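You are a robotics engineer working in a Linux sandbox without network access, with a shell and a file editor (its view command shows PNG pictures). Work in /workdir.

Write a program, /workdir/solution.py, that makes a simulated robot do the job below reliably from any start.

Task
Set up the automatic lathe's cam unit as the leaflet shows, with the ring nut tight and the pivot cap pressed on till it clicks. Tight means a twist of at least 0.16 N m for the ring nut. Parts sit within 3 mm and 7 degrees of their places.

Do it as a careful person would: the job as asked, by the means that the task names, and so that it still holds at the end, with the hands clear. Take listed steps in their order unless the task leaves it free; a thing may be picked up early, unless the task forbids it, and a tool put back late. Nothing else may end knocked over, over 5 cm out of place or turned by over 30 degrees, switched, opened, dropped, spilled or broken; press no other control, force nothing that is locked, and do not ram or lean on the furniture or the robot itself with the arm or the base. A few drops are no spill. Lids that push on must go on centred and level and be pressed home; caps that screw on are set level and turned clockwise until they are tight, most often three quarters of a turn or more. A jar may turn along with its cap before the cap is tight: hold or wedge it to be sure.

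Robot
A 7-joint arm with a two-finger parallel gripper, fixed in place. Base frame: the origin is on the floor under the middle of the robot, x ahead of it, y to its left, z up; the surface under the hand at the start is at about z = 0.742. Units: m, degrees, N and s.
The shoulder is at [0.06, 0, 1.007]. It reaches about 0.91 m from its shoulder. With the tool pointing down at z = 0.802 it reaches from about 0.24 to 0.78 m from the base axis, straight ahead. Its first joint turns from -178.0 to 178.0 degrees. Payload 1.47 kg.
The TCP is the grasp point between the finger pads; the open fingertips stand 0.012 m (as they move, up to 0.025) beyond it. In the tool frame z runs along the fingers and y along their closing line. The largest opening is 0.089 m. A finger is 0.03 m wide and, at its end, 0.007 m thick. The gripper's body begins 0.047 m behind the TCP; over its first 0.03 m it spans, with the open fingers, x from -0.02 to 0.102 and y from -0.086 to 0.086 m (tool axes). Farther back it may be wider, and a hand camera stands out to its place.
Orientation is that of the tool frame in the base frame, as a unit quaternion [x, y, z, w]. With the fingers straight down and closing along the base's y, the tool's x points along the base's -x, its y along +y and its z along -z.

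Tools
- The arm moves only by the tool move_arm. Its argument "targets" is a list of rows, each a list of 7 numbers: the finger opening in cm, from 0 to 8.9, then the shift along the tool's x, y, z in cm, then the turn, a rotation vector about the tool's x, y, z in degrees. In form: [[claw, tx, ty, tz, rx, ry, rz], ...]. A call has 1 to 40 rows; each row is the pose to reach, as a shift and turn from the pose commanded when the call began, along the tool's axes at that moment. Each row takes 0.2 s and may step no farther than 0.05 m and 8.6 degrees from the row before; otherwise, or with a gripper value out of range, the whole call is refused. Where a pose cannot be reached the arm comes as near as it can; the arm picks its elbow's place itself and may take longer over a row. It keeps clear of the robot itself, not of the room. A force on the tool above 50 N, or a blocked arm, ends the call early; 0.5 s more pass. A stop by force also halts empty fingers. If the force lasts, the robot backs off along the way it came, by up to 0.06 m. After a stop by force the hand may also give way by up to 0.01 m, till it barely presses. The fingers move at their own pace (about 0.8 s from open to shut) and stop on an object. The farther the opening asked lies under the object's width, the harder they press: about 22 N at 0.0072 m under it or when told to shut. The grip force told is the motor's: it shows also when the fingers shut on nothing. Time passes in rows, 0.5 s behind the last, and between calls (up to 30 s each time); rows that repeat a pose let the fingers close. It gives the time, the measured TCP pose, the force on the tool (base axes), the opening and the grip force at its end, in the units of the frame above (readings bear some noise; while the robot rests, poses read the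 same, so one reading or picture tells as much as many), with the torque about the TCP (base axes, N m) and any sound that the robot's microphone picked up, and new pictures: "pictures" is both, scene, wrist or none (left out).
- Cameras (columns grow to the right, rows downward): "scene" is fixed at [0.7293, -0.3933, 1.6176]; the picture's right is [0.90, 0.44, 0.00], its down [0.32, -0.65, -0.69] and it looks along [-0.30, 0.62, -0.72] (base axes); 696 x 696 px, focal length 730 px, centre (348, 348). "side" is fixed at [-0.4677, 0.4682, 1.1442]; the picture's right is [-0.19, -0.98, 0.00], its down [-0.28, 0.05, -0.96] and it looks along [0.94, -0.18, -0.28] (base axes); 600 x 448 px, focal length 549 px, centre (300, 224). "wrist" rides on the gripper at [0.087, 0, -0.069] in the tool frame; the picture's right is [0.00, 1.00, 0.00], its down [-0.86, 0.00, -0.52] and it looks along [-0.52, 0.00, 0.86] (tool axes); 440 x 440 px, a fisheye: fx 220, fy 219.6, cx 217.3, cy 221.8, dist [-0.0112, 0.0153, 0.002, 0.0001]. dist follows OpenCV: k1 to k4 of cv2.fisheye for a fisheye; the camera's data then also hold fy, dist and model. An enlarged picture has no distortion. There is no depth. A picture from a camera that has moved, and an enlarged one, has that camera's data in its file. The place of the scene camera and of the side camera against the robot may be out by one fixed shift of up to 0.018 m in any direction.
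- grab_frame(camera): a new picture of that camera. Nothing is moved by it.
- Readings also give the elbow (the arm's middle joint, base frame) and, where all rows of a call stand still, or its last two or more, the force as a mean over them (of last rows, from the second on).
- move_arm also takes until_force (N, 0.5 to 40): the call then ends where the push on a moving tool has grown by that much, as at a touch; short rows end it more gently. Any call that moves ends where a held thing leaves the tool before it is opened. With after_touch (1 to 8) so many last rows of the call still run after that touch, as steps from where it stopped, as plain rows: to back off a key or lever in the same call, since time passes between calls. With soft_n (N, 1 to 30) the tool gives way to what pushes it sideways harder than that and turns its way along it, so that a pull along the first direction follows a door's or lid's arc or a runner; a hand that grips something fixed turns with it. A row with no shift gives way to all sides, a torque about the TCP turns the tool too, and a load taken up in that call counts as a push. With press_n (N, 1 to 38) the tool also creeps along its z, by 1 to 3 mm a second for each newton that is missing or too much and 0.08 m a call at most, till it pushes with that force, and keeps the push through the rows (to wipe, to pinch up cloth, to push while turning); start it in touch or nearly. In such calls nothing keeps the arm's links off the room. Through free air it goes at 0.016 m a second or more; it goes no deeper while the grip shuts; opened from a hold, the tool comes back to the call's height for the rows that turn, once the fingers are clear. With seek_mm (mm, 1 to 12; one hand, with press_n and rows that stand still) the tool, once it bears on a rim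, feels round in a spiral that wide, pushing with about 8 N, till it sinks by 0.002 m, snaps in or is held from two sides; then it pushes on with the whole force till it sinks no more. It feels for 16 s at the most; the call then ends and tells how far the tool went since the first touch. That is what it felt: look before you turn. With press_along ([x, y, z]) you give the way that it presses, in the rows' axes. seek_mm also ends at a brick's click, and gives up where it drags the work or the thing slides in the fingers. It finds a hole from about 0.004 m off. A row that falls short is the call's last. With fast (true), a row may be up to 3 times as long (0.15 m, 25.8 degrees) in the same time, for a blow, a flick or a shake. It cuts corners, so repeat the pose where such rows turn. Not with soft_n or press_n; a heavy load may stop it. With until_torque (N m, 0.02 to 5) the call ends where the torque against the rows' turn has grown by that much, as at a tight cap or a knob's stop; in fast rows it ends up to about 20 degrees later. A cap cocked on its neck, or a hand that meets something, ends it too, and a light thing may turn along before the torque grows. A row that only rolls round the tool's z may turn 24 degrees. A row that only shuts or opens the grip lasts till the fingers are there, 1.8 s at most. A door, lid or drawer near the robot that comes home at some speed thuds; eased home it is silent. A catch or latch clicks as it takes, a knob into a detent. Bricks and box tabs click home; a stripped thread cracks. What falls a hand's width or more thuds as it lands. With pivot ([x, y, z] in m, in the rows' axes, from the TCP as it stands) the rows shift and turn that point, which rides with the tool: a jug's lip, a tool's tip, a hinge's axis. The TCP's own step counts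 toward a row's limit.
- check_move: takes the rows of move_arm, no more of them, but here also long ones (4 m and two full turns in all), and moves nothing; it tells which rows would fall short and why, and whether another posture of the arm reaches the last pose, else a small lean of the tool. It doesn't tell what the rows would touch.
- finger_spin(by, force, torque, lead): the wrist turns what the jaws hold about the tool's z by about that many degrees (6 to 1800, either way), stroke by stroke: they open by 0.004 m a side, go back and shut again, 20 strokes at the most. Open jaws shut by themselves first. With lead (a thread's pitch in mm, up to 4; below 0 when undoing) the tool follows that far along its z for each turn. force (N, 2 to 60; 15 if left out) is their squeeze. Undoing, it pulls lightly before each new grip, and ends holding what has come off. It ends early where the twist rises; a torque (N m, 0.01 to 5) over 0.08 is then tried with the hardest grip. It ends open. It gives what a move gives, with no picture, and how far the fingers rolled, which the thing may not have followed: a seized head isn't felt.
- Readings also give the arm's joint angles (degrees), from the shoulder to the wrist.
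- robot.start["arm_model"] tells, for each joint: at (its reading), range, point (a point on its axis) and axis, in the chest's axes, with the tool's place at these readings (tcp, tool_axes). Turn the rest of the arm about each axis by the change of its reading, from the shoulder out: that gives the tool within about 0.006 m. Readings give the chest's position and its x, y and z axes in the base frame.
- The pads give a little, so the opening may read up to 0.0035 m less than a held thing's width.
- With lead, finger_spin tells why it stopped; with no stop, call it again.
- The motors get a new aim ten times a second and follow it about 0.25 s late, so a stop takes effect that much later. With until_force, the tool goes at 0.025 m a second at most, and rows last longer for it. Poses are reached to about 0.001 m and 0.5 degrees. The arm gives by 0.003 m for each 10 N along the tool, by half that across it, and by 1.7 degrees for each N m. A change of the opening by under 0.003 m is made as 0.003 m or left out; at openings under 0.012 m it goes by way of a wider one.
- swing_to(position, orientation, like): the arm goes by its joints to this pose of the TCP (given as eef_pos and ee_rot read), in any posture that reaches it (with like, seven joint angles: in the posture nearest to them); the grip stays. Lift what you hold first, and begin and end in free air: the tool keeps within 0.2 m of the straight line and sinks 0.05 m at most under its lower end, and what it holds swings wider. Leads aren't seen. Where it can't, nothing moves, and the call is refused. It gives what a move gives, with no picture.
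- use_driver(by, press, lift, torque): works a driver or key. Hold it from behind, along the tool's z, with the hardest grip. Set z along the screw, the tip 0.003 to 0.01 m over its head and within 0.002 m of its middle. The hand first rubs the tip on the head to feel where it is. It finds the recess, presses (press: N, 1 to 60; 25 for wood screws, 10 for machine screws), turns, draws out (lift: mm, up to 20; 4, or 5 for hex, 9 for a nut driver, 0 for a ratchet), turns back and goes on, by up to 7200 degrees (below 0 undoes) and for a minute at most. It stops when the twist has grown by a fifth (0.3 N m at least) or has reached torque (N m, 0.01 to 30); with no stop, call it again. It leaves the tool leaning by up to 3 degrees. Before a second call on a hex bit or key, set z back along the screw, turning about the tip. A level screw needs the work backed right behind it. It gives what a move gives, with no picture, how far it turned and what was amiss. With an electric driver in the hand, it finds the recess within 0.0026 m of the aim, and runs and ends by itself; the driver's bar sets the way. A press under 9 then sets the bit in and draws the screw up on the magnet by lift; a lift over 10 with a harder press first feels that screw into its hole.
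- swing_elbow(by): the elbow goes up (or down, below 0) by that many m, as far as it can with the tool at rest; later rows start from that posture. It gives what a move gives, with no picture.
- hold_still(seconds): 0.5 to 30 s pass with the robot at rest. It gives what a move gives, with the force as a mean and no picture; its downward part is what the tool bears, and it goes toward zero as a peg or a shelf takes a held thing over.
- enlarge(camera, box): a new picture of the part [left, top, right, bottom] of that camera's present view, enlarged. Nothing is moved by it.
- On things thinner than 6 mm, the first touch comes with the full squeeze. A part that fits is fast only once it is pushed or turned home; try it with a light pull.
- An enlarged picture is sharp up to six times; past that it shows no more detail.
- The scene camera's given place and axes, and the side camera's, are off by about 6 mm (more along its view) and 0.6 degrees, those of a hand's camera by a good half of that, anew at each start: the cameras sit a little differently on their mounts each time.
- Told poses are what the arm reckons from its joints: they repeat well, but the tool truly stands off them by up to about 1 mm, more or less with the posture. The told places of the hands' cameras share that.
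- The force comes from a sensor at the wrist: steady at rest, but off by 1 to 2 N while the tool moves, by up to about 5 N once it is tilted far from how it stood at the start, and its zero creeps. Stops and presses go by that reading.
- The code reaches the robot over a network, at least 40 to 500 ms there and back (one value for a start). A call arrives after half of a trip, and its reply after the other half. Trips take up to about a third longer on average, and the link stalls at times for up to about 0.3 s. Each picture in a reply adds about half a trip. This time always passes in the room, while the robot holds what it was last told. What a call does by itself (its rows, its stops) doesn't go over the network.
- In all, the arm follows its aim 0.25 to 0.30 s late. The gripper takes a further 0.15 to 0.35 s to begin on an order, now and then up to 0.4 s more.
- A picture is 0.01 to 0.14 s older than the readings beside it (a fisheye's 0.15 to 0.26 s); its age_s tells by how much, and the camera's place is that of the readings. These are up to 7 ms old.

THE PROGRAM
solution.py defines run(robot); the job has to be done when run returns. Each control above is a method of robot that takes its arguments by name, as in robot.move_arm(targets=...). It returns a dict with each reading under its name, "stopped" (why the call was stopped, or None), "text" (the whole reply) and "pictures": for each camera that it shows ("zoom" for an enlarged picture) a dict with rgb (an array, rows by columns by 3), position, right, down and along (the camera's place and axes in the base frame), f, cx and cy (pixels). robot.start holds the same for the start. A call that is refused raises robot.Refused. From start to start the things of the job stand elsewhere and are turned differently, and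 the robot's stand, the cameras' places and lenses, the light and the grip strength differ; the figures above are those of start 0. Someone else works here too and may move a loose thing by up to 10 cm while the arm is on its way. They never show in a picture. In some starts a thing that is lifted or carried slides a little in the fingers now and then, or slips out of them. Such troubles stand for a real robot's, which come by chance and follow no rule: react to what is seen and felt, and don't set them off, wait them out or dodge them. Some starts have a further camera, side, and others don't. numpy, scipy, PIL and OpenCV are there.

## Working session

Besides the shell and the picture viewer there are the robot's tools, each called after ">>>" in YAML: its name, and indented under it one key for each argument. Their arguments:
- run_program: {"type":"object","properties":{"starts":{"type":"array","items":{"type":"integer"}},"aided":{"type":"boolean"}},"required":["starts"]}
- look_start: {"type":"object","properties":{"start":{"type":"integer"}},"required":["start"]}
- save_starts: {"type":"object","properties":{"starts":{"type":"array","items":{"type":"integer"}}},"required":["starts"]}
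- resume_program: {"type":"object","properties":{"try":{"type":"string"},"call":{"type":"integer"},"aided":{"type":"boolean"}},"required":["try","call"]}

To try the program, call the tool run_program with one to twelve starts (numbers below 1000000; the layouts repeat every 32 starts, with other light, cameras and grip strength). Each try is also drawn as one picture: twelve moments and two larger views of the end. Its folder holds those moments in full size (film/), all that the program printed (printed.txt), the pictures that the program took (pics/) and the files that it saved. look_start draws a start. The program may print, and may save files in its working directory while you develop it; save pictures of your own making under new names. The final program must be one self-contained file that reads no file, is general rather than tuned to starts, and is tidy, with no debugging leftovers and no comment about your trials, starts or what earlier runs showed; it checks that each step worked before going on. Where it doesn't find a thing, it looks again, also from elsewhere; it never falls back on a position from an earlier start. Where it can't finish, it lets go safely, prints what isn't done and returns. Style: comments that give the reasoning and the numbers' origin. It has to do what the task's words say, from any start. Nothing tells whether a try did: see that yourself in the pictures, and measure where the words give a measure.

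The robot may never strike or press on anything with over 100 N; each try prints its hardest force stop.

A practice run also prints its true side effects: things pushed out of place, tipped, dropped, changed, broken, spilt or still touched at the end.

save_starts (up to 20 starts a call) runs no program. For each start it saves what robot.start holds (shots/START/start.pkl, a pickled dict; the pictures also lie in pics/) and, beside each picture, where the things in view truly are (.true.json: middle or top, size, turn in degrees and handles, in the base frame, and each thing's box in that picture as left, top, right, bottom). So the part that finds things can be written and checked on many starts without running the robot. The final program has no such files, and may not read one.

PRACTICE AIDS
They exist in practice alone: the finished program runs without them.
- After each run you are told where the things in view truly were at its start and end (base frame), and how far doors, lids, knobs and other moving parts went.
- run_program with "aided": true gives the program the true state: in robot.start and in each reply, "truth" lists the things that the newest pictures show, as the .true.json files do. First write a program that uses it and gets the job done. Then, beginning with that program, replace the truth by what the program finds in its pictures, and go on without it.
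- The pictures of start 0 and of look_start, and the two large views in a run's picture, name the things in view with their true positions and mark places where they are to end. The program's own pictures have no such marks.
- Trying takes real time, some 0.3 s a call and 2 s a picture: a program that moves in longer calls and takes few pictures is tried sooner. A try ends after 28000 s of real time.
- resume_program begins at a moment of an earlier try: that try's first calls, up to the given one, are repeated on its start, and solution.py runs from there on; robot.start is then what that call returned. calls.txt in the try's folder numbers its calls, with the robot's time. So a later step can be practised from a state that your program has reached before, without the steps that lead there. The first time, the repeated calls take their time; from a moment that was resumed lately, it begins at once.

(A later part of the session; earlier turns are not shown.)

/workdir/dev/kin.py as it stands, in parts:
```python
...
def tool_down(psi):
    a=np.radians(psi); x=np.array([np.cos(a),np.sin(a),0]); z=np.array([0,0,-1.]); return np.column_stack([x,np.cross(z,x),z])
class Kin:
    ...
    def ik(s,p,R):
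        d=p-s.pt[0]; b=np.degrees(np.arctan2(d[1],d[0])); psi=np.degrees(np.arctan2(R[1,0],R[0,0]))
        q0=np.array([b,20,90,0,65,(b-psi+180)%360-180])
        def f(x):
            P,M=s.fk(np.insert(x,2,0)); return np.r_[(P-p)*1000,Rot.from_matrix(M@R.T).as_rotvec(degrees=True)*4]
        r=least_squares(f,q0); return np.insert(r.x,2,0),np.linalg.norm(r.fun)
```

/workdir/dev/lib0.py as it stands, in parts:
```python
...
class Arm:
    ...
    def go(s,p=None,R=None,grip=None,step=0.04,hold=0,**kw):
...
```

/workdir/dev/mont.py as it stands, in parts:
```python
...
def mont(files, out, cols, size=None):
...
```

View /workdir/view/a.png

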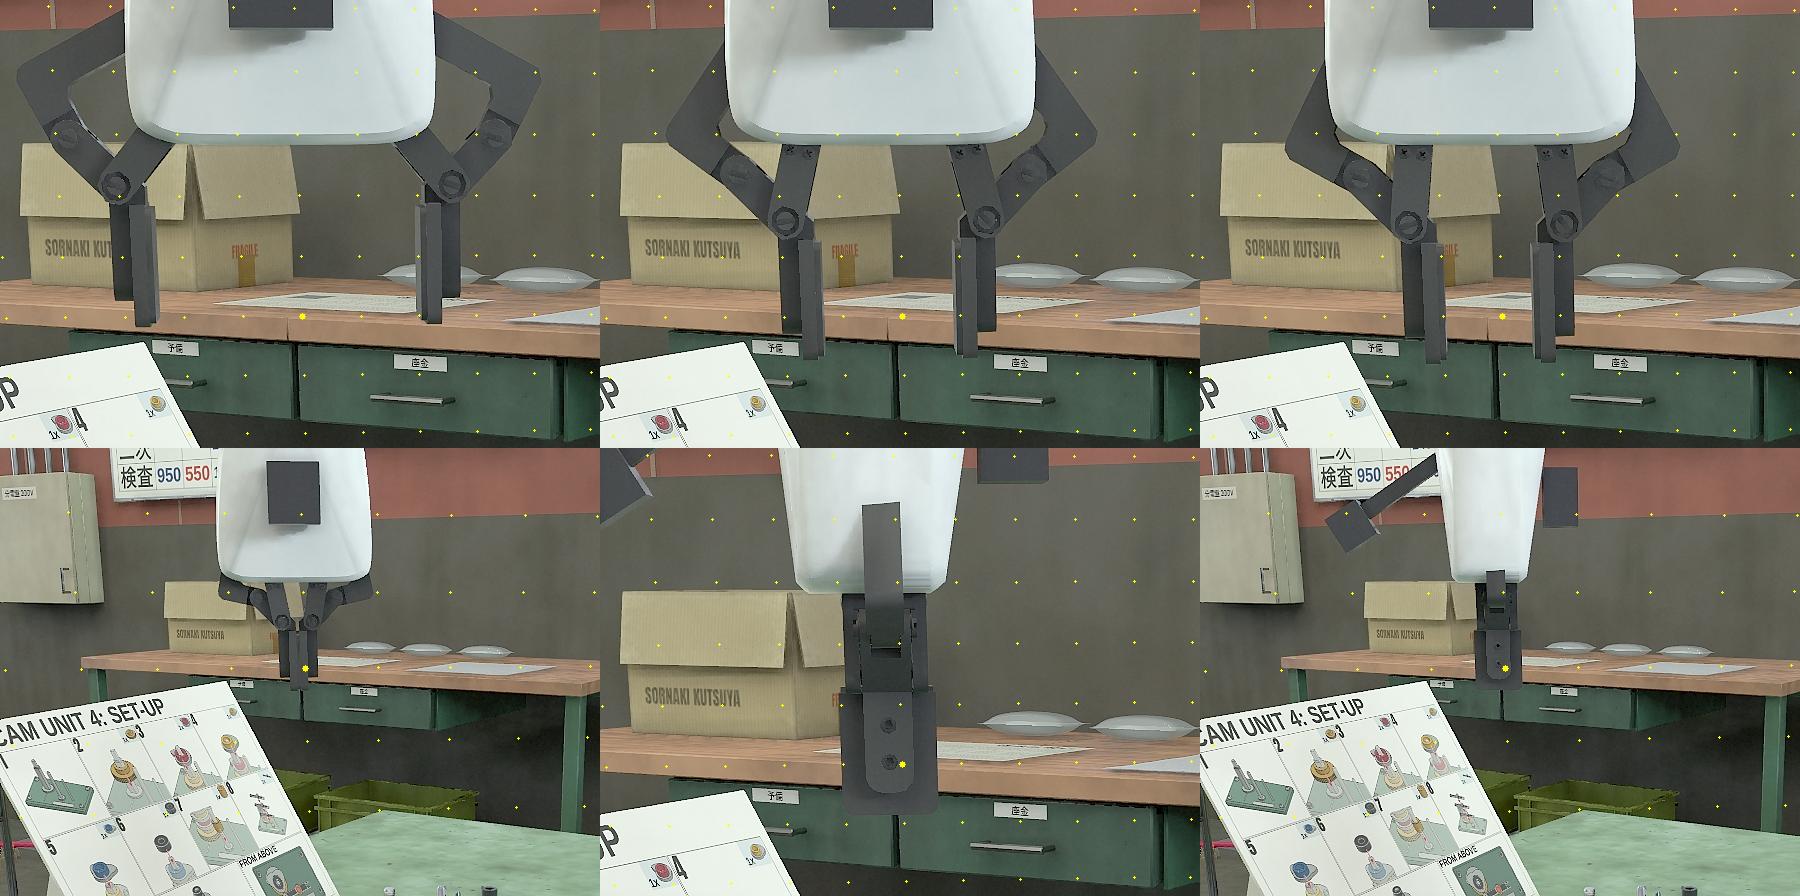

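View /workdir/view/b.png

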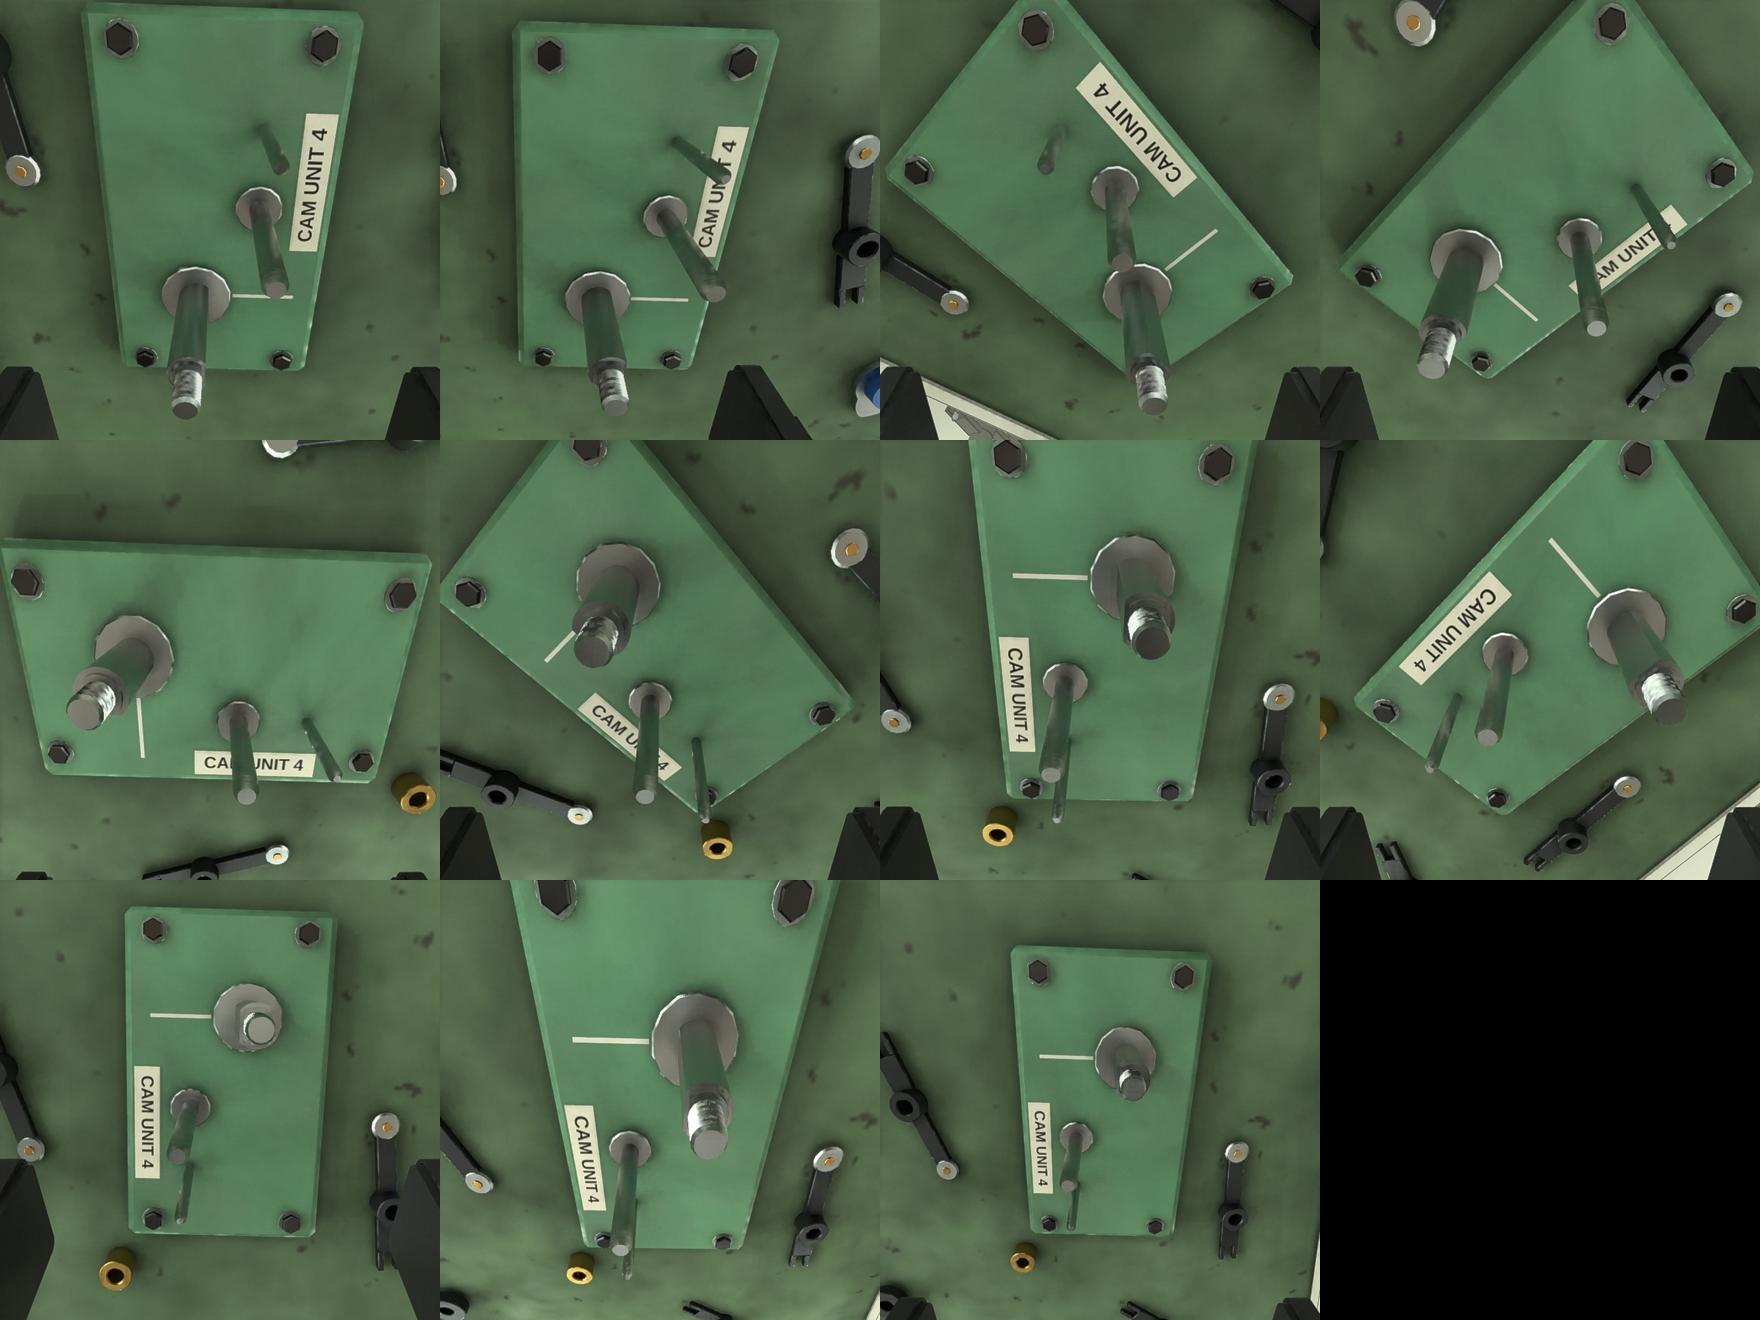

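```bash
cd /workdir; cat > dev/vis0.py <<'EOF'
import numpy as np, cv2, pickle
from scipy.spatial.transform import Rotation as Rot
from scipy.optimize import least_squares
np.set_printoptions(precision=3,suppress=True,linewidth=200)
class View:
    def __init__(s,pic,fix=np.zeros(6)):
        s.pic=pic; s.img=pic['rgb'].astype(np.float32)
        s.R0=Rot.from_matrix(np.column_stack([pic['right'],pic['down'],pic['along']])).as_matrix(); s.o0=np.array(pic['position'])*1000; s.set(fix)
    def set(s,fix):
        s.o=s.o0+s.R0@fix[:3]; s.R=s.R0@Rot.from_rotvec(fix[3:],degrees=True).as_matrix()
    def proj(s,P):
        X=(P-s.o)@s.R; return X[...,:2]/X[...,2:]*s.pic['f']+[s.pic['cx']-OFF,s.pic['cy']-OFF]
    def ray(s,uv):
        d=s.R@np.array([(uv[0]-s.pic['cx']+OFF)/s.pic['f'],(uv[1]-s.pic['cy']+OFF)/s.pic['f'],1]); return d/np.linalg.norm(d)
    def hit(s,uv,z):
        d=s.ray(uv); return s.o+d*(z-s.o[2])/d[2]
OFF=0.5
def tri(vs,uvs):
    A=0;b=0
    for v,uv in zip(vs,uvs):
        d=v.ray(uv); M=np.eye(3)-np.outer(d,d); A=A+M; b=b+M@v.o
    return np.linalg.solve(A,b)
EOF
python3 - <<'EOF'
import sys; sys.path.insert(0,'dev')
from vis0 import *
D=pickle.load(open('data/base1.pkl','rb'))
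for a,b in zip(D[::2],D[1::2]):
    R=Rot.from_quat(a['q']).as_matrix(); va=View(a['pic']); vb=View(b['pic'])
    print(R.T@(va.o-a['p']*1000), Rot.from_matrix(R.T@va.R).as_rotvec(degrees=True), vb.o-va.o, Rot.from_matrix(va.R.T@vb.R).as_rotvec(degrees=True), b['pic']['f'],b['pic']['cx'],b['pic']['cy'])
V=[View(d['pic']) for d in D if d['tag'].startswith('bz')]
pts=dict(lab_CAM_top=[(289,250),(194,311),(148,198)],lab_CAM_bot=[(317,252),(195,333),(118,197)],lab_4_top=[(307,114),(315,315),(155,312)],lab_4_bot=[(338,115),(312,337),(130,311)],
 line=[(293,298),(143,317),(133,135)],shaft=[(186,406),(86,271),(271,201)],post=[(275,289),(247,356),(170,334)],pin=[(283,165),(336,337),(177,380)],
 col=[(196,295),(134,217),(252,137)],col2=[(258,209),(238,282),(185,242)])
P={k:tri([V[0],V[4],V[6]],v) for k,v in pts.items()}
ex=P['lab_4_top']+P['lab_4_bot']-P['lab_CAM_top']-P['lab_CAM_bot']; ex[2]=0; ex/=np.linalg.norm(ex); ey=np.cross([0,0,1],ex); print(np.degrees(np.arctan2(ex[1],ex[0])))
o=P['col'].copy(); o[2]=P['line'][2]; print(o)
for k,v in dict(b1=[(119,38),(402,155)],b2=[(324,46),(362,321)],b3=[(145,358),(25,141)],b4=[(282,361),(59,312)]).items(): P[k]=tri([V[0],V[4]],v)
for k,p in P.items(): print(k,np.array([(p-o)@ex,(p-o)@ey,p[2]-o[2]]))
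EOF
```

```text
[ 87.275   0.023 -70.767] [-24.41  -24.484  87.571] [-0.1  0.   0.1] [ 0.003 -0.002  0.002] 422.7 220.6 286.0
[ 87.134  -0.119 -70.666] [-24.424 -24.488  87.591] [-0.2 -0.1 -0.1] [ 0.    -0.    -0.009] 399.8 114.3 288.6
[ 87.002  -0.177 -70.71 ] [-24.404 -24.483  87.55 ] [ 0.1  0.  -0.1] [ 0.001  0.013 -0.015] 422.7 220.6 286.0
[ 86.941   0.447 -70.726] [-24.395 -24.497  87.635] [0. 0. 0.] [ 0.    -0.013  0.027] 422.7 220.6 286.0
[ 87.044   0.466 -71.   ] [-24.319 -24.442  87.716] [0.1 0.1 0. ] [ 0.003 -0.02   0.021] 392.4 220.6 356.9
[ 86.9     0.1   -70.823] [-24.346 -24.346  87.659] [ 0.  -0.1  0. ] [-0.008 -0.008  0.03 ] 422.9 223.3 286.2
[ 86.899   0.125 -70.695] [-24.495 -24.369  87.647] [0.  0.1 0. ] [-0.005 -0.008  0.024] 422.7 220.6 286.0
[ 86.96    0.196 -70.574] [-24.431 -24.305  87.71 ] [0. 0. 0.] [-0.    -0.02   0.029] 422.9 223.3 286.2
[ 87.342   0.172 -70.514] [-24.489 -24.392  87.636] [-0.1  0.  -0.1] [-0.014  0.011 -0.028] 436.7 220.6 195.6
[ 87.123   0.59  -70.864] [-24.431 -24.444  87.678] [0.1 0.  0. ] [ 0.032 -0.004 -0.004] 367.4 223.4 403.2
[ 87.024   0.27  -70.679] [-24.396 -24.34   87.666] [ 0.   0.  -0.2] [-0.018 -0.018 -0.005] 400.2 223.4 341.1
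-46.24065121412448
[458.273 464.343 752.593]
lab_CAM_top [ 30.467 -50.402   0.107]
lab_CAM_bot [ 30.391 -65.181   0.25 ]
lab_4_top [ 99.533 -50.586   0.976]
lab_4_bot [ 99.645 -64.997   0.626]
line [  0.393 -55.601   0.   ]
shaft [ 0.541  0.047 83.525]
post [ 54.577 -32.151  79.449]
pin [ 92.93  -32.328  62.88 ]
col [ 0.     0.    -0.714]
col2 [ 54.048 -31.965   1.368]
b1 [127.207  31.545   0.561]
b2 [126.823 -54.181   0.743]
b3 [-46.508  32.104   1.284]
b4 [-47.864 -54.53   -0.826]
```

```bash
cd /workdir; cat >> dev/vis0.py <<'EOF'
from scipy.ndimage import gaussian_filter1d
def seg(a,b,n,pol=0):
    a=np.array(a,float);b=np.array(b,float); t=(np.arange(n)+1)/(n+1)
    d=(b-a)/np.linalg.norm(b-a)
    P=a+np.outer(t,b-a); return np.column_stack([P,P+d*0.1,np.full(n,pol)])
def arc(c,r,n,a0=0,a1=360,pol=0):
    t=np.radians(a0+(a1-a0)*(np.arange(n)+.5)/n); f=lambda t: np.array(c)+r*np.column_stack([np.cos(t),np.sin(t),0*t])
    return np.column_stack([f(t),f(t+0.01),np.full(n,pol)])
def rect(x0,y0,x1,y1,z,step=2,pol=1):
    c=[(x0,y0,z),(x1,y0,z),(x1,y1,z),(x0,y1,z)]
    return np.vstack([seg(c[i],c[(i+1)%4],n,pol) for i,n in enumerate(step)])
def place(E,x):
    R=Rot.from_rotvec([0,0,x[3]],degrees=True).as_matrix()*x[4]
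    return E[:,:3]@R.T+x[:3],E[:,3:6]@R.T+x[:3]
def edges(v,P,Q,pol,reach):
    uv=v.proj(P); t=v.proj(Q)-uv; t/=np.linalg.norm(t,axis=1)[:,None]; n=np.column_stack([t[:,1],-t[:,0]])  # inward for ccw seen from above
    s=np.arange(-reach-2,reach+2.01,0.25); S=(uv[:,None]+n[:,None]*s[None,:,None])
    I=sum(cv2.remap(v.img,*np.moveaxis((S+k*t[:,None]).astype(np.float32),2,0),cv2.INTER_CUBIC,borderMode=cv2.BORDER_REPLICATE) for k in(-1,0,1))/3
    G=gaussian_filter1d(I,2.5,axis=1,order=1)*4
    g=np.where(pol[:,None]!=0,G.mean(2)*pol[:,None]*1.73,np.linalg.norm(G,axis=2))
    pk=(g[:,1:-1]>=g[:,:-2])&(g[:,1:-1]>g[:,2:])&(abs(s[1:-1])<=reach)
    k=1+np.argmax(np.where(pk,g[:,1:-1]*np.exp(-0.5*(s[1:-1]/reach)**2),-1),1); i=np.arange(len(k))
    a,b,c=g[i,k-1],g[i,k],g[i,k+1]; off=s[k]+0.125*(a-c)/np.minimum(a-2*b+c,-1e-6)
    h,w=v.img.shape[:2]; ok=pk.any(1)&(uv>3).all(1)&(uv<[w-4,h-4]).all(1)
    return uv+n*np.where(ok,off,0)[:,None],n,np.where(ok,b,0)
def draw(v,P,scale=2,col=(0,0,255),im=None):
    if im is None: im=cv2.resize(v.pic['rgb'][...,::-1],None,fx=scale,fy=scale,interpolation=cv2.INTER_CUBIC)
    for u in v.proj(P): 
        if np.abs(u).max()<2000: cv2.circle(im,tuple(np.round(((u+.5)*scale-.5)*16).astype(int).tolist()),12,col,-1,cv2.LINE_AA,4)
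    return im
EOF
cat > dev/ba.py <<'EOF'
import sys; sys.path.insert(0,'dev')
from vis0 import *; from mont import mont
names='lx0 lx1 ly0 ly1 lw lend sx sy sz sr px py pz pr gx gy gz gr'.split()
m0=np.array([28.6,93.5,-61,-47.3,0.8,-52.2, 0.3,0,78.3,4.2, 51,-30,74.4,3.0, 87.2,-30.2,59,1.3])
def model(m):
    return np.vstack([rect(m[0],m[2],m[1],m[3],0,(24,8,24,8)),seg((-m[4],-18,0),(-m[4],m[5],0),14,1),seg((m[4],m[5],0),(m[4],-18,0),14,1),seg((-m[4],m[5],0),(m[4],m[5],0),1,1),arc(m[6:9],m[9],24),arc(m[10:13],m[13],24),arc(m[14:17],m[17],12)])
for name,x0 in (('base1',[458.27,464.34,752.6,-46.24,1.065]),('base0',None)):
    D=pickle.load(open(f'data/{name}.pkl','rb')); V=[View(d['pic']) for d in D if d['tag'].startswith('bz')]
    if x0 is None:
        v=V[10]; g=v.img.min(2); n,lab,st,ce=cv2.connectedComponentsWithStats((g>0.75*np.percentile(g,99.5)).astype(np.uint8)); k=1+np.argmax(st[1:,4])
        yy,xx=np.nonzero(lab==k); W=np.array([v.hit(u,756)[:2] for u in zip(xx,yy)]); (c,sz,a)=cv2.minAreaRect(W.astype(np.float32)); a=a if sz[0]>sz[1] else a+90; a=(a+150)%180-150
        s=max(sz)/65; o=np.array(c)-Rot.from_rotvec([0,0,a],degrees=True).apply([61,-54.2,0])[:2]*s; x0=[*o,756,a,s]; print(x0)
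    x=np.r_[x0,np.zeros(6),m0,np.zeros(3*len(V))]
    for it,reach in enumerate((14,12,8,5,3,2,2,1.5,1.5,1.5,1.5)):
        E=model(x[11:29]); P,Q=place(E,x); obs=[]
        for j,v in enumerate(V):
            v.set(x[5:11]); d=x[29+3*j:32+3*j]; e,n,b=edges(v,P+d,Q+d,E[:,6],reach); w=np.where(E[:,6]!=0,b>25,(b>6)*0.7*(it>3)); obs.append((e,n,w))
        loose=it>=9
        def f(x):
            P,_=place(model(x[11:29]),x); r=[]
            for j,(v,(e,n,w)) in enumerate(zip(V,obs)):
                v.set(x[5:11]); r.append(((v.proj(P+x[29+3*j:32+3*j])-e)*n).sum(1)*w)
            return np.r_[np.concatenate(r),(x[11:29]-m0)*(0.3 if it>3 else 5),x[29:]*(1 if loose else 300)]
        r=least_squares(f,x,loss='soft_l1' if reach>3 else 'cauchy',f_scale=reach/5,x_scale='jac',max_nfev=15); x=r.x
        if it in(8,10): print(name,x[:5].round(4).tolist(),x[5:11],'med',np.median(np.abs(r.fun[r.fun!=0]))); print(dict(zip(names,x[11:29].round(2).tolist())))
    print(x[29:].reshape(-1,3).T)
    pickle.dump(x,open(f'data/{name}_x.pkl','wb'))
    P,_=place(model(x[11:29]),x); mont([draw(V[j],P+x[29+3*j:32+3*j]) for j in (0,4,6,9)],f'view/{name}.png',2)
EOF
time python3 dev/ba.py
```

```text
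base1 [458.9579, 463.0006, 752.701, -46.2356, 1.0431] [-0.85   0.258  4.828  0.224  0.147 -0.121] med 0.14392499477274262
{'lx0': 27.87, 'lx1': 93.1, 'ly0': -61.16, 'ly1': -47.12, 'lw': 1.02, 'lend': -52.35, 'sx': 0.7, 'sy': -0.05, 'sz': 79.56, 'sr': 4.89, 'px': 50.29, 'py': -30.02, 'pz': 75.68, 'pr': 3.26, 'gx': 85.66, 'gy': -30.0, 'gz': 60.81, 'gr': 1.4}
base1 [458.9325, 463.0398, 752.771, -46.2817, 1.0432] [-0.763  0.548  4.719  0.292  0.106 -0.074] med 0.046427139017782795
{'lx0': 27.86, 'lx1': 93.11, 'ly0': -61.19, 'ly1': -47.14, 'lw': 1.02, 'lend': -52.35, 'sx': 0.8, 'sy': -0.0, 'sz': 79.77, 'sr': 4.83, 'px': 50.26, 'py': -30.0, 'pz': 75.82, 'pr': 3.26, 'gx': 85.64, 'gy': -30.02, 'gz': 60.84, 'gr': 1.39}
[[-0.032 -0.04   0.21  -0.211  0.064 -0.113  0.004  0.094  0.027  0.076 -0.085]
 [-0.037  0.08  -0.166 -0.221  0.112  0.012 -0.06  -0.013  0.054  0.271 -0.01 ]
 [-0.18  -0.179 -0.021 -0.178  0.03   0.02   0.215  0.049  0.067  0.174 -0.017]]
[np.float64(538.8912955465169), np.float64(298.3934963097557), 756, -40.98308181762695, 1.0039834829477163]
base0 [538.8443, 297.8718, 756.836, -41.5267, 0.9988] [ 1.664  0.248 -3.187  0.066 -0.289  0.003] med 0.13271270261289536
{'lx0': 27.85, 'lx1': 93.1, 'ly0': -61.06, 'ly1': -46.96, 'lw': 1.03, 'lend': -52.18, 'sx': -0.04, 'sy': -0.2, 'sz': 79.58, 'sr': 5.33, 'px': 50.23, 'py': -29.83, 'pz': 76.12, 'pr': 3.26, 'gx': 87.21, 'gy': -30.46, 'gz': 59.04, 'gr': 1.33}
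base0 [538.6911, 298.0532, 756.0427, -41.5131, 1.0033] [ 1.666 -0.247 -3.539  0.017 -0.299 -0.015] med 0.053295994718299884
{'lx0': 27.82, 'lx1': 93.12, 'ly0': -61.05, 'ly1': -46.95, 'lw': 1.03, 'lend': -52.19, 'sx': 0.03, 'sy': -0.09, 'sz': 79.92, 'sr': 5.53, 'px': 50.22, 'py': -29.84, 'pz': 75.93, 'pr': 3.27, 'gx': 87.44, 'gy': -30.59, 'gz': 58.63, 'gr': 1.3}
[[ 0.028 -0.21   0.011  0.066  0.05   0.017  0.023  0.133 -0.027 -0.143 -0.016]
 [ 0.042  0.017 -0.17   0.06   0.006 -0.15   0.166  0.022 -0.029 -0.048  0.054]
 [-0.487 -0.031 -0.086 -0.15  -0.162  0.051  0.232  0.112 -0.001  0.243  0.052]]
real	0m6.846s
user	0m12.988s
sys	0m0.147s
```

```bash
cd /workdir; python3 - <<'EOF'
import sys; sys.path.insert(0,'dev')
from vis0 import *; from mont import mont
ims=[]
for name in ('base0','base1'):
    D=pickle.load(open(f'data/{name}.pkl','rb')); V=[View(d['pic']) for d in D if d['tag'].startswith('bz')]; x=pickle.load(open(f'data/{name}_x.pkl','rb'))
    E=np.vstack([arc((0,0,80),4,24),arc((0,0,64),8,32),arc((0,0,3),16,48),arc((50.2,-30,76),3.2,20),arc((50.2,-30,3),4.5,20),arc((50.2,-30,3),9,30),arc((85.6,-30,60.8),1.4,10),arc((85.6,-30,0),2.5,10)])
    P,_=place(E,x)
    for j in (4,5):
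        v=V[j]; v.set(x[5:11]); im=draw(v,P+x[29+3*j:32+3*j],scale=3); ims.append(im[270:1170,150:1050])
mont(ims,'view/a.png',2)
EOF
```

```text
(no output)
```

View /workdir/view/a.png

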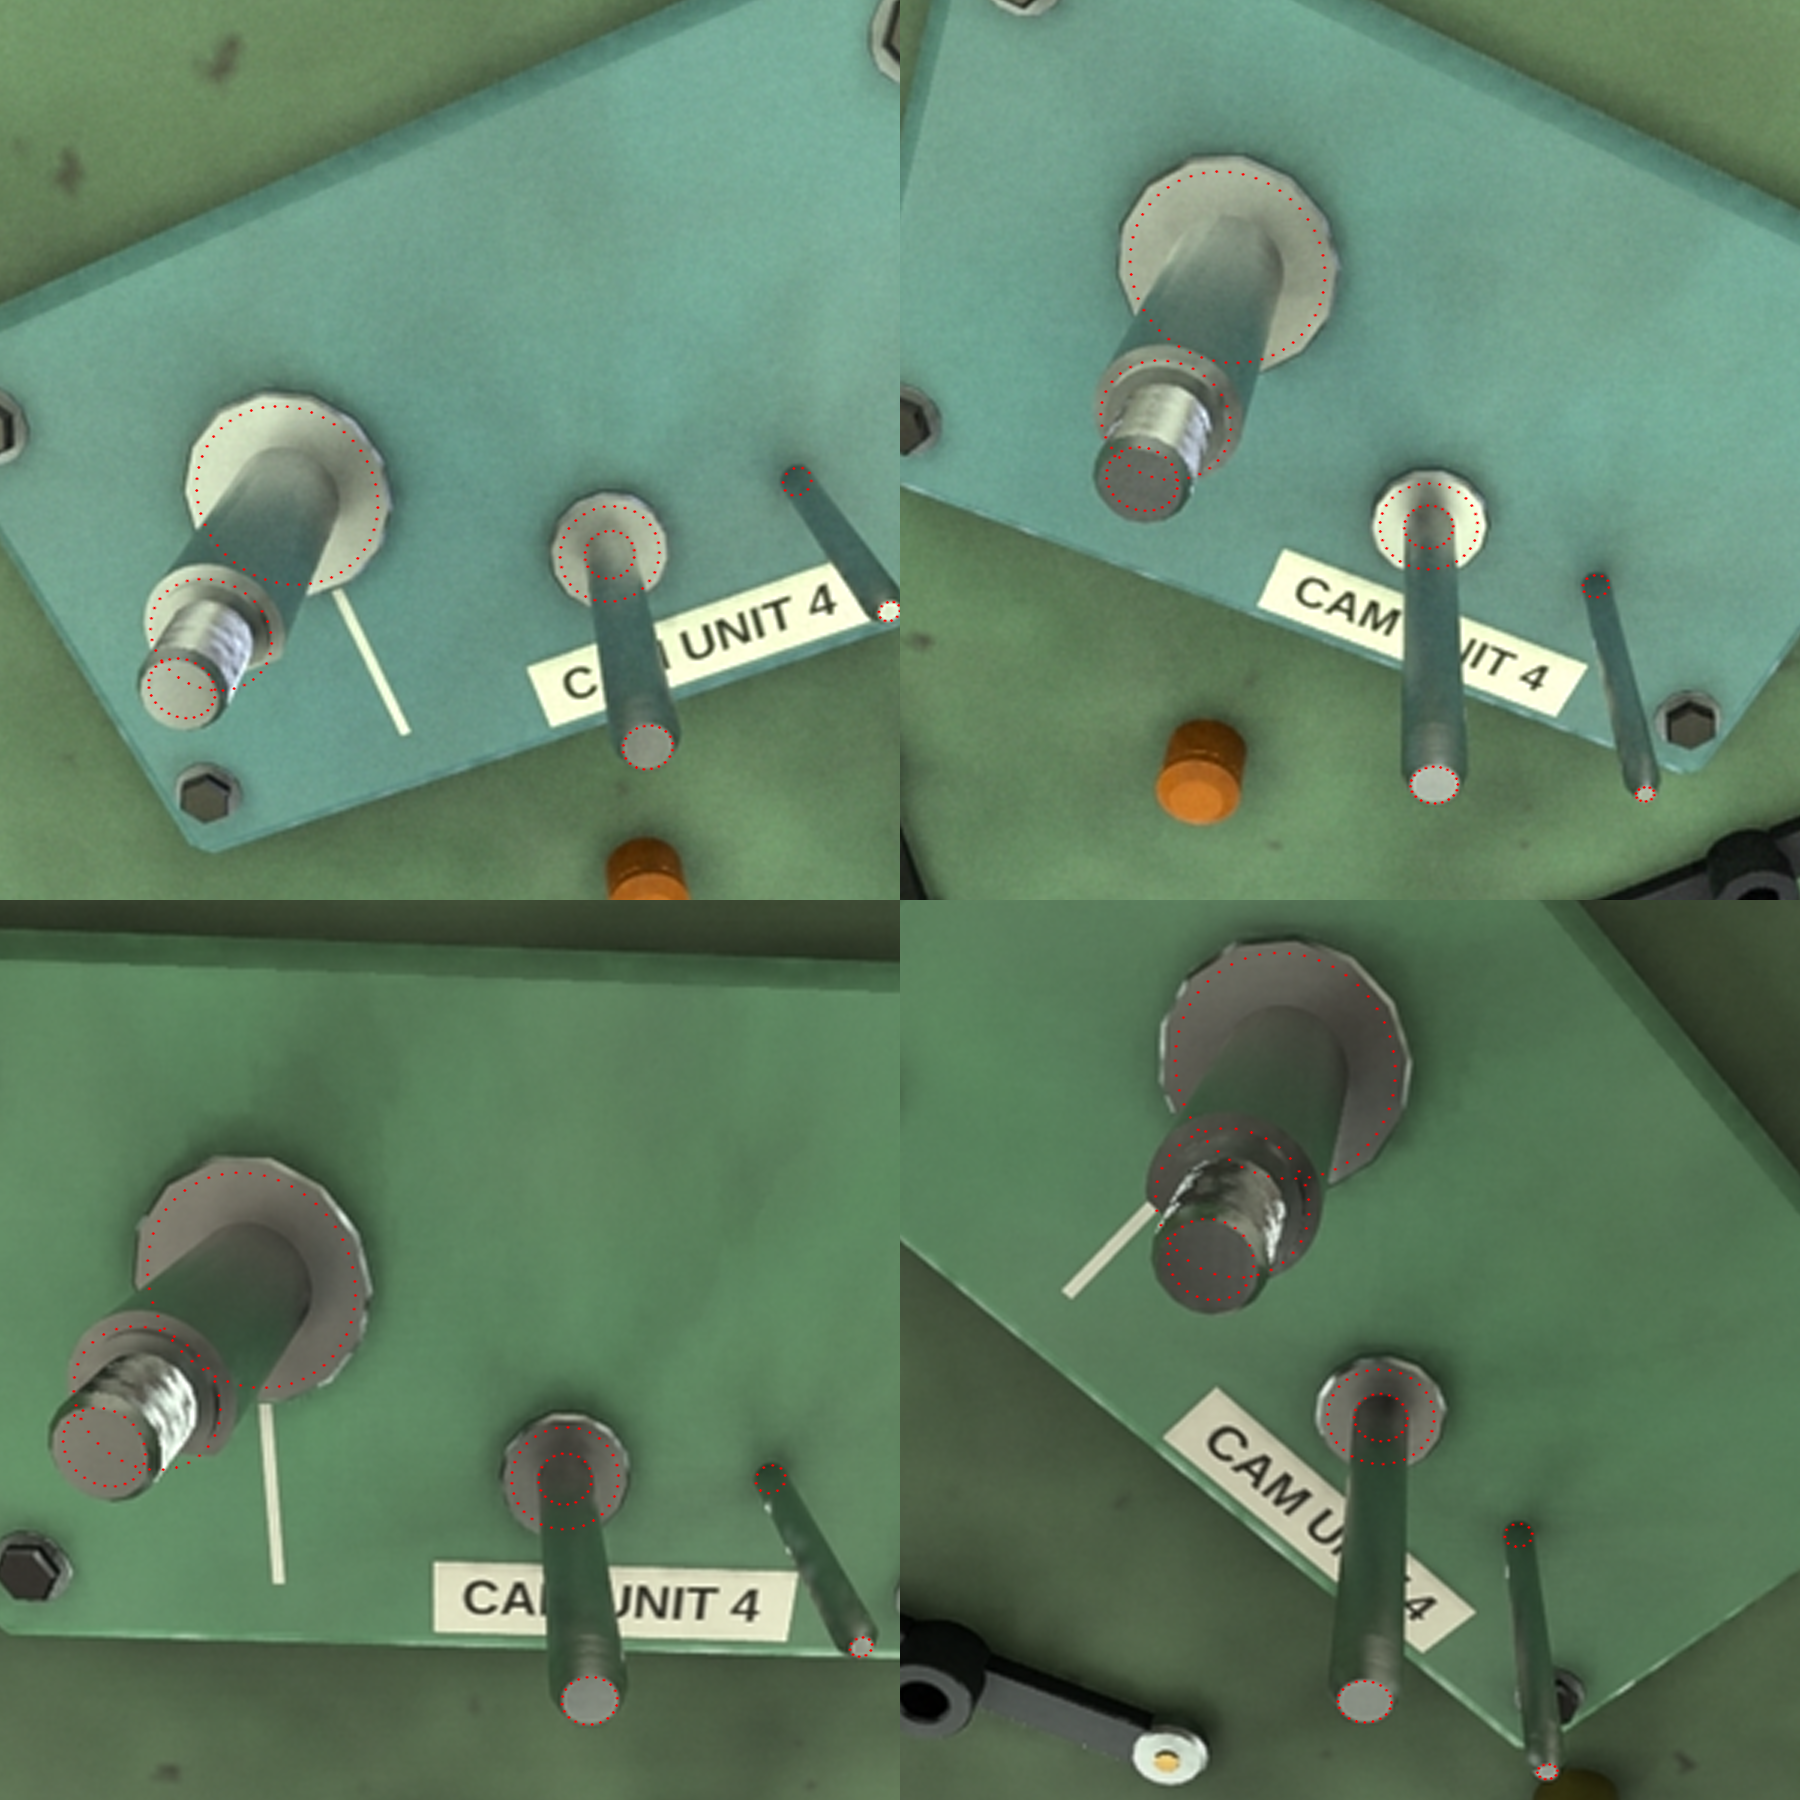

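```bash
cd /workdir; cat dev/lib0.py dev/kin.py > solution.py; cat >> solution.py <<'EOF'
def run(robot):
    np.set_printoptions(precision=2,suppress=True)
    A=Arm(robot); K=Kin(robot.start)
    p=np.array([0.45,0.40,0.92]); R=tool_down(45-90)
    def show(t,p=p,R=R): print(t,A.last['time'],(A.p-p)*1000,Rot.from_matrix(A.R@R.T).as_rotvec(degrees=True),A.last['joint angles'])
    q,e=K.ik(p,R)
    def swing(): A.last=robot.swing_to(position=p.tolist(),orientation=Rot.from_matrix(R).as_quat().tolist(),like=q.tolist()); show('swing')
    def rel(*d,n=1,hold=0,**kw):
        rows=[[8.9,*(np.array(d)*k/n).tolist()] for k in range(1,n+1)]; A.last=robot.move_arm(targets=rows+rows[-1:]*hold,**kw)
    swing(); A.last=robot.hold_still(seconds=2); show('still')
    for i in range(2):
        rel(0,0,3,0,0,0,n=3); show('dn'); rel(0,0,2,0,0,0,n=3); show('dn'); rel(0,0,-5,0,0,0,n=3); show('up')
    for i in range(4): rel(0.02,0,0,0,0,0); show('x+.2')
    for i in range(4): rel(-0.02,0,0,0,0,0); show('x-.2')
    for i in range(3): rel(0,0.02,0,0,0,0); show('y+.2')
    for i in range(3): rel(0,-0.02,0,0,0,0); show('y-.2')
    for i in range(3): A.go(p,R); show('corr')
    for i in range(2):
        rel(0,0,0,0,0,-170,n=8); show('roll'); rel(0,0,0,0,0,170,n=8); show('roll')
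    for i in range(2):
        A.go([0.2,0.55,0.92],tool_down(150)); show('far'); A.go(p,R); show('back')
    A.last=robot.swing_elbow(by=0.1); show('elbow'); print(A.last['text'][-200:])
    swing()
    print(robot.check_move(targets=[[8.9,0,-20,0,0,0,0]])['text'])
EOF
```

```text
(no output)
```

>>> run_program:
  starts: [1]
  aided: true

```text
start 1: the program ran to its end; ended at 64 s after 36 calls; force stops 0; side effects: none; picture: runs/005_start1/film.png
truly, at the start (base frame, m): worm wheel middle [0.297, 0.602, 0.746], turned -32.0 degrees; red plate cam middle [0.197, 0.718, 0.745], turned 94.0 degrees; yellow plate cam middle [0.206, 0.515, 0.745], turned 52.0 degrees; blue plate cam middle [0.251, 0.365, 0.745], turned 94.0 degrees; lever spacer middle [0.516, 0.293, 0.746], turned -83.0 degrees; follower lever middle [0.674, 0.32, 0.745], turned -171.0 degrees; follower lever middle [0.384, 0.332, 0.745], turned 153.0 degrees; follower lever middle [0.601, 0.449, 0.745], turned -39.0 degrees; ring nut middle [0.462, 0.166, 0.745], turned 17.0 degrees; pivot cap middle [0.649, 0.204, 0.746], turned -99.0 degrees; leaflet middle [0.741, 0.56, 0.874], turned -35.0 degrees
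truly, at the end (base frame, m): worm wheel middle [0.297, 0.602, 0.746], turned -32.0 degrees; red plate cam middle [0.197, 0.718, 0.745], turned 94.0 degrees; yellow plate cam middle [0.206, 0.515, 0.745], turned 52.0 degrees; blue plate cam middle [0.251, 0.365, 0.745], turned 94.0 degrees; lever spacer middle [0.516, 0.293, 0.746], turned -83.0 degrees; follower lever middle [0.674, 0.32, 0.745], turned -171.0 degrees; follower lever middle [0.384, 0.332, 0.745], turned 153.0 degrees; follower lever middle [0.601, 0.449, 0.745], turned -39.0 degrees; ring nut middle [0.462, 0.166, 0.745], turned 17.0 degrees; pivot cap middle [0.649, 0.204, 0.746], turned -99.0 degrees; leaflet middle [0.741, 0.56, 0.874], turned -35.0 degrees
 [45.2, 19.2, 0.5, 100.0, -0.1, 60.8, 90.7]
x-.2 22.3 [0.  0.1 0. ] [0.   0.   0.08] [45.2, 19.2, 0.5, 100.0, -0.1, 60.8, 90.7]
x-.2 23.3 [0.  0.1 0. ] [0.   0.   0.08] [45.2, 19.2, 0.5, 100.0, -0.1, 60.8, 90.7]
x-.2 24.4 [0.  0.1 0. ] [0.   0.   0.08] [45.2, 19.2, 0.5, 100.0, -0.1, 60.8, 90.7]
x-.2 25.5 [0.  0.1 0. ] [0.   0.   0.08] [45.2, 19.2, 0.5, 100.0, -0.1, 60.8, 90.7]
y+.2 26.4 [0.  0.1 0. ] [0.   0.   0.08] [45.2, 19.2, 0.5, 100.0, -0.1, 60.8, 90.7]
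y+.2 27.5 [0.  0.1 0. ] [0.   0.   0.08] [45.2, 19.2, 0.5, 100.0, -0.2, 60.8, 90.7]
y+.2 28.5 [0.  0.1 0. ] [0.   0.   0.08] [45.2, 19.2, 0.5, 100.0, -0.1, 60.8, 90.7]
y-.2 29.5 [0.  0.1 0. ] [0.   0.   0.08] [45.2, 19.2, 0.5, 100.0, -0.2, 60.8, 90.7]
y-.2 30.5 [0.  0.1 0. ] [0.   0.   0.08] [45.2, 19.2, 0.5, 100.0, -0.1, 60.8, 90.7]
y-.2 31.5 [0.  0.1 0. ] [0.   0.   0.08] [45.2, 19.2, 0.5, 100.0, -0.1, 60.8, 90.7]
corr 32.5 [0.  0.1 0. ] [0.   0.   0.08] [45.2, 19.2, 0.5, 100.0, -0.1, 60.8, 90.7]
corr 33.6 [0.  0.1 0. ] [0.   0.   0.08] [45.2, 19.2, 0.5, 100.0, -0.1, 60.8, 90.7]
corr 34.6 [0.1 0.1 0. ] [ 0.    0.   -0.39] [45.3, 19.2, 0.5, 100.0, -0.1, 60.8, 91.2]
roll 37.3 [ 0.  -0.5 -0.1] [  0.16  -0.07 169.82] [24.8, 20.6, 23.9, 100.1, -9.3, 61.2, -72.9]
roll 39.7 [-0.3 -0.9  0.3] [ 0.21 -0.09 -0.28] [43.8, 18.9, 2.1, 100.4, -0.6, 60.5, 91.3]
roll 42.2 [ 0.  -0.8 -0.1] [ -0.07  -0.16 169.72] [23.6, 20.8, 25.5, 100.1, -10.1, 61.3, -72.3]
roll 44.5 [-0.1 -0.4  0. ] [ 0.15  0.06 -0.28] [42.7, 19.1, 3.4, 100.3, -1.0, 60.5, 91.6]
far 47.8 [-139.    83.4    0.1] [  0.05   0.12 -92.08] [119.0, 36.1, -69.9, 101.8, 36.6, 68.7, 175.3]
back 51.0 [-0.5  0.4  0.4] [-0.26 -0.02  0.33] [88.7, 28.3, -51.5, 98.9, 23.9, 64.9, 74.7]
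far 55.6 [-163.2   98.1   -0.4] [   0.32   -0.28 -108.18] [119.1, 92.0, -115.1, 96.9, 88.8, 114.9, 175.6]
back 59.3 [ 0.9  1.  -1.1] [0.13 0.32 0.33] [98.5, 87.6, -111.3, 93.3, 86.3, 111.5, 48.8]
elbow 60.8 [ 0.6  0.9 -1.1] [0.07 0.47 0.23] [103.6, 63.4, -91.0, 94.7, 63.6, 89.3, 53.8]
joint angles: [103.6, 63.4, -91.0, 94.7, 63.6, 89.3, 53.8]
elbow: [0.0488, 0.2673, 1.139]
chest position: [0.0001, 0.0001, 1.007]
chest axes: [[1.0, 0.0001, 0.0], [-0.0001, 1.0, 0.0], [0.0, 0.0, 1.0]]
swing 63.7 [ 0.3 -0.3  0.5] [ 0.02 -0.26 -0.18] [45.8, 19.0, -0.1, 100.2, -0.1, 60.6, 91.0]
would fall short: row 1 (row 1: the arm is stretched; short by 0.054 m and 0.0 degrees; no clear posture reaches the last pose from here; it does with the tool turned by [21.0, -21.0, 0.0] degrees about the base axes)
```

```bash
cd /workdir; head -14 runs/005_start1/printed.txt
```

```text
swing 5.5 [ 0.   0.1 -0.3] [0.   0.   0.23] [47.7, 19.3, -2.3, 100.0, 0.9, 60.7, 90.0]
still 8.2 [ 0.1 -0.1 -0.3] [0.   0.   0.08] [47.7, 19.3, -2.3, 100.0, 0.9, 60.8, 90.0]
dn 9.6 [ -0.1   0.3 -29.7] [0.04 0.11 0.08] [47.6, 21.2, -2.1, 102.3, 1.0, 56.6, 90.0]
dn 11.1 [ -0.3  -0.6 -50. ] [0.   0.   0.08] [45.5, 22.5, 0.2, 103.9, -0.1, 53.6, 90.7]
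up 12.5 [0.2 0.1 0.2] [0.   0.   0.08] [45.4, 19.2, 0.3, 100.0, -0.1, 60.8, 90.7]
dn 13.9 [  0.    0.  -30.1] [-0.11  0.04  0.08] [45.4, 21.2, 0.4, 102.3, -0.1, 56.6, 90.7]
dn 15.3 [ -0.2   0.  -49.8] [0.   0.   0.08] [45.3, 22.6, 0.4, 103.7, -0.1, 53.7, 90.7]
up 16.8 [-0.1  0.  -0.1] [0.   0.   0.08] [45.2, 19.2, 0.5, 100.1, -0.2, 60.8, 90.7]
x+.2 18.0 [0.  0.1 0. ] [0.   0.   0.08] [45.2, 19.2, 0.5, 100.0, -0.1, 60.8, 90.7]
x+.2 19.0 [0.  0.1 0. ] [0.   0.   0.08] [45.2, 19.2, 0.5, 100.0, -0.1, 60.8, 90.7]
x+.2 20.0 [0.1 0.1 0. ] [0.   0.   0.08] [45.2, 19.2, 0.5, 100.0, -0.2, 60.8, 90.7]
x+.2 21.0 [0.  0.1 0. ] [0.   0.   0.08] [45.2, 19.2, 0.5, 100.0, -0.1, 60.8, 90.7]
x-.2 22.3 [0.  0.1 0. ] [0.   0.   0.08] [45.2, 19.2, 0.5, 100.0, -0.1, 60.8, 90.7]
x-.2 23.3 [0.  0.1 0. ] [0.   0.   0.08] [45.2, 19.2, 0.5, 100.0, -0.1, 60.8, 90.7]
```

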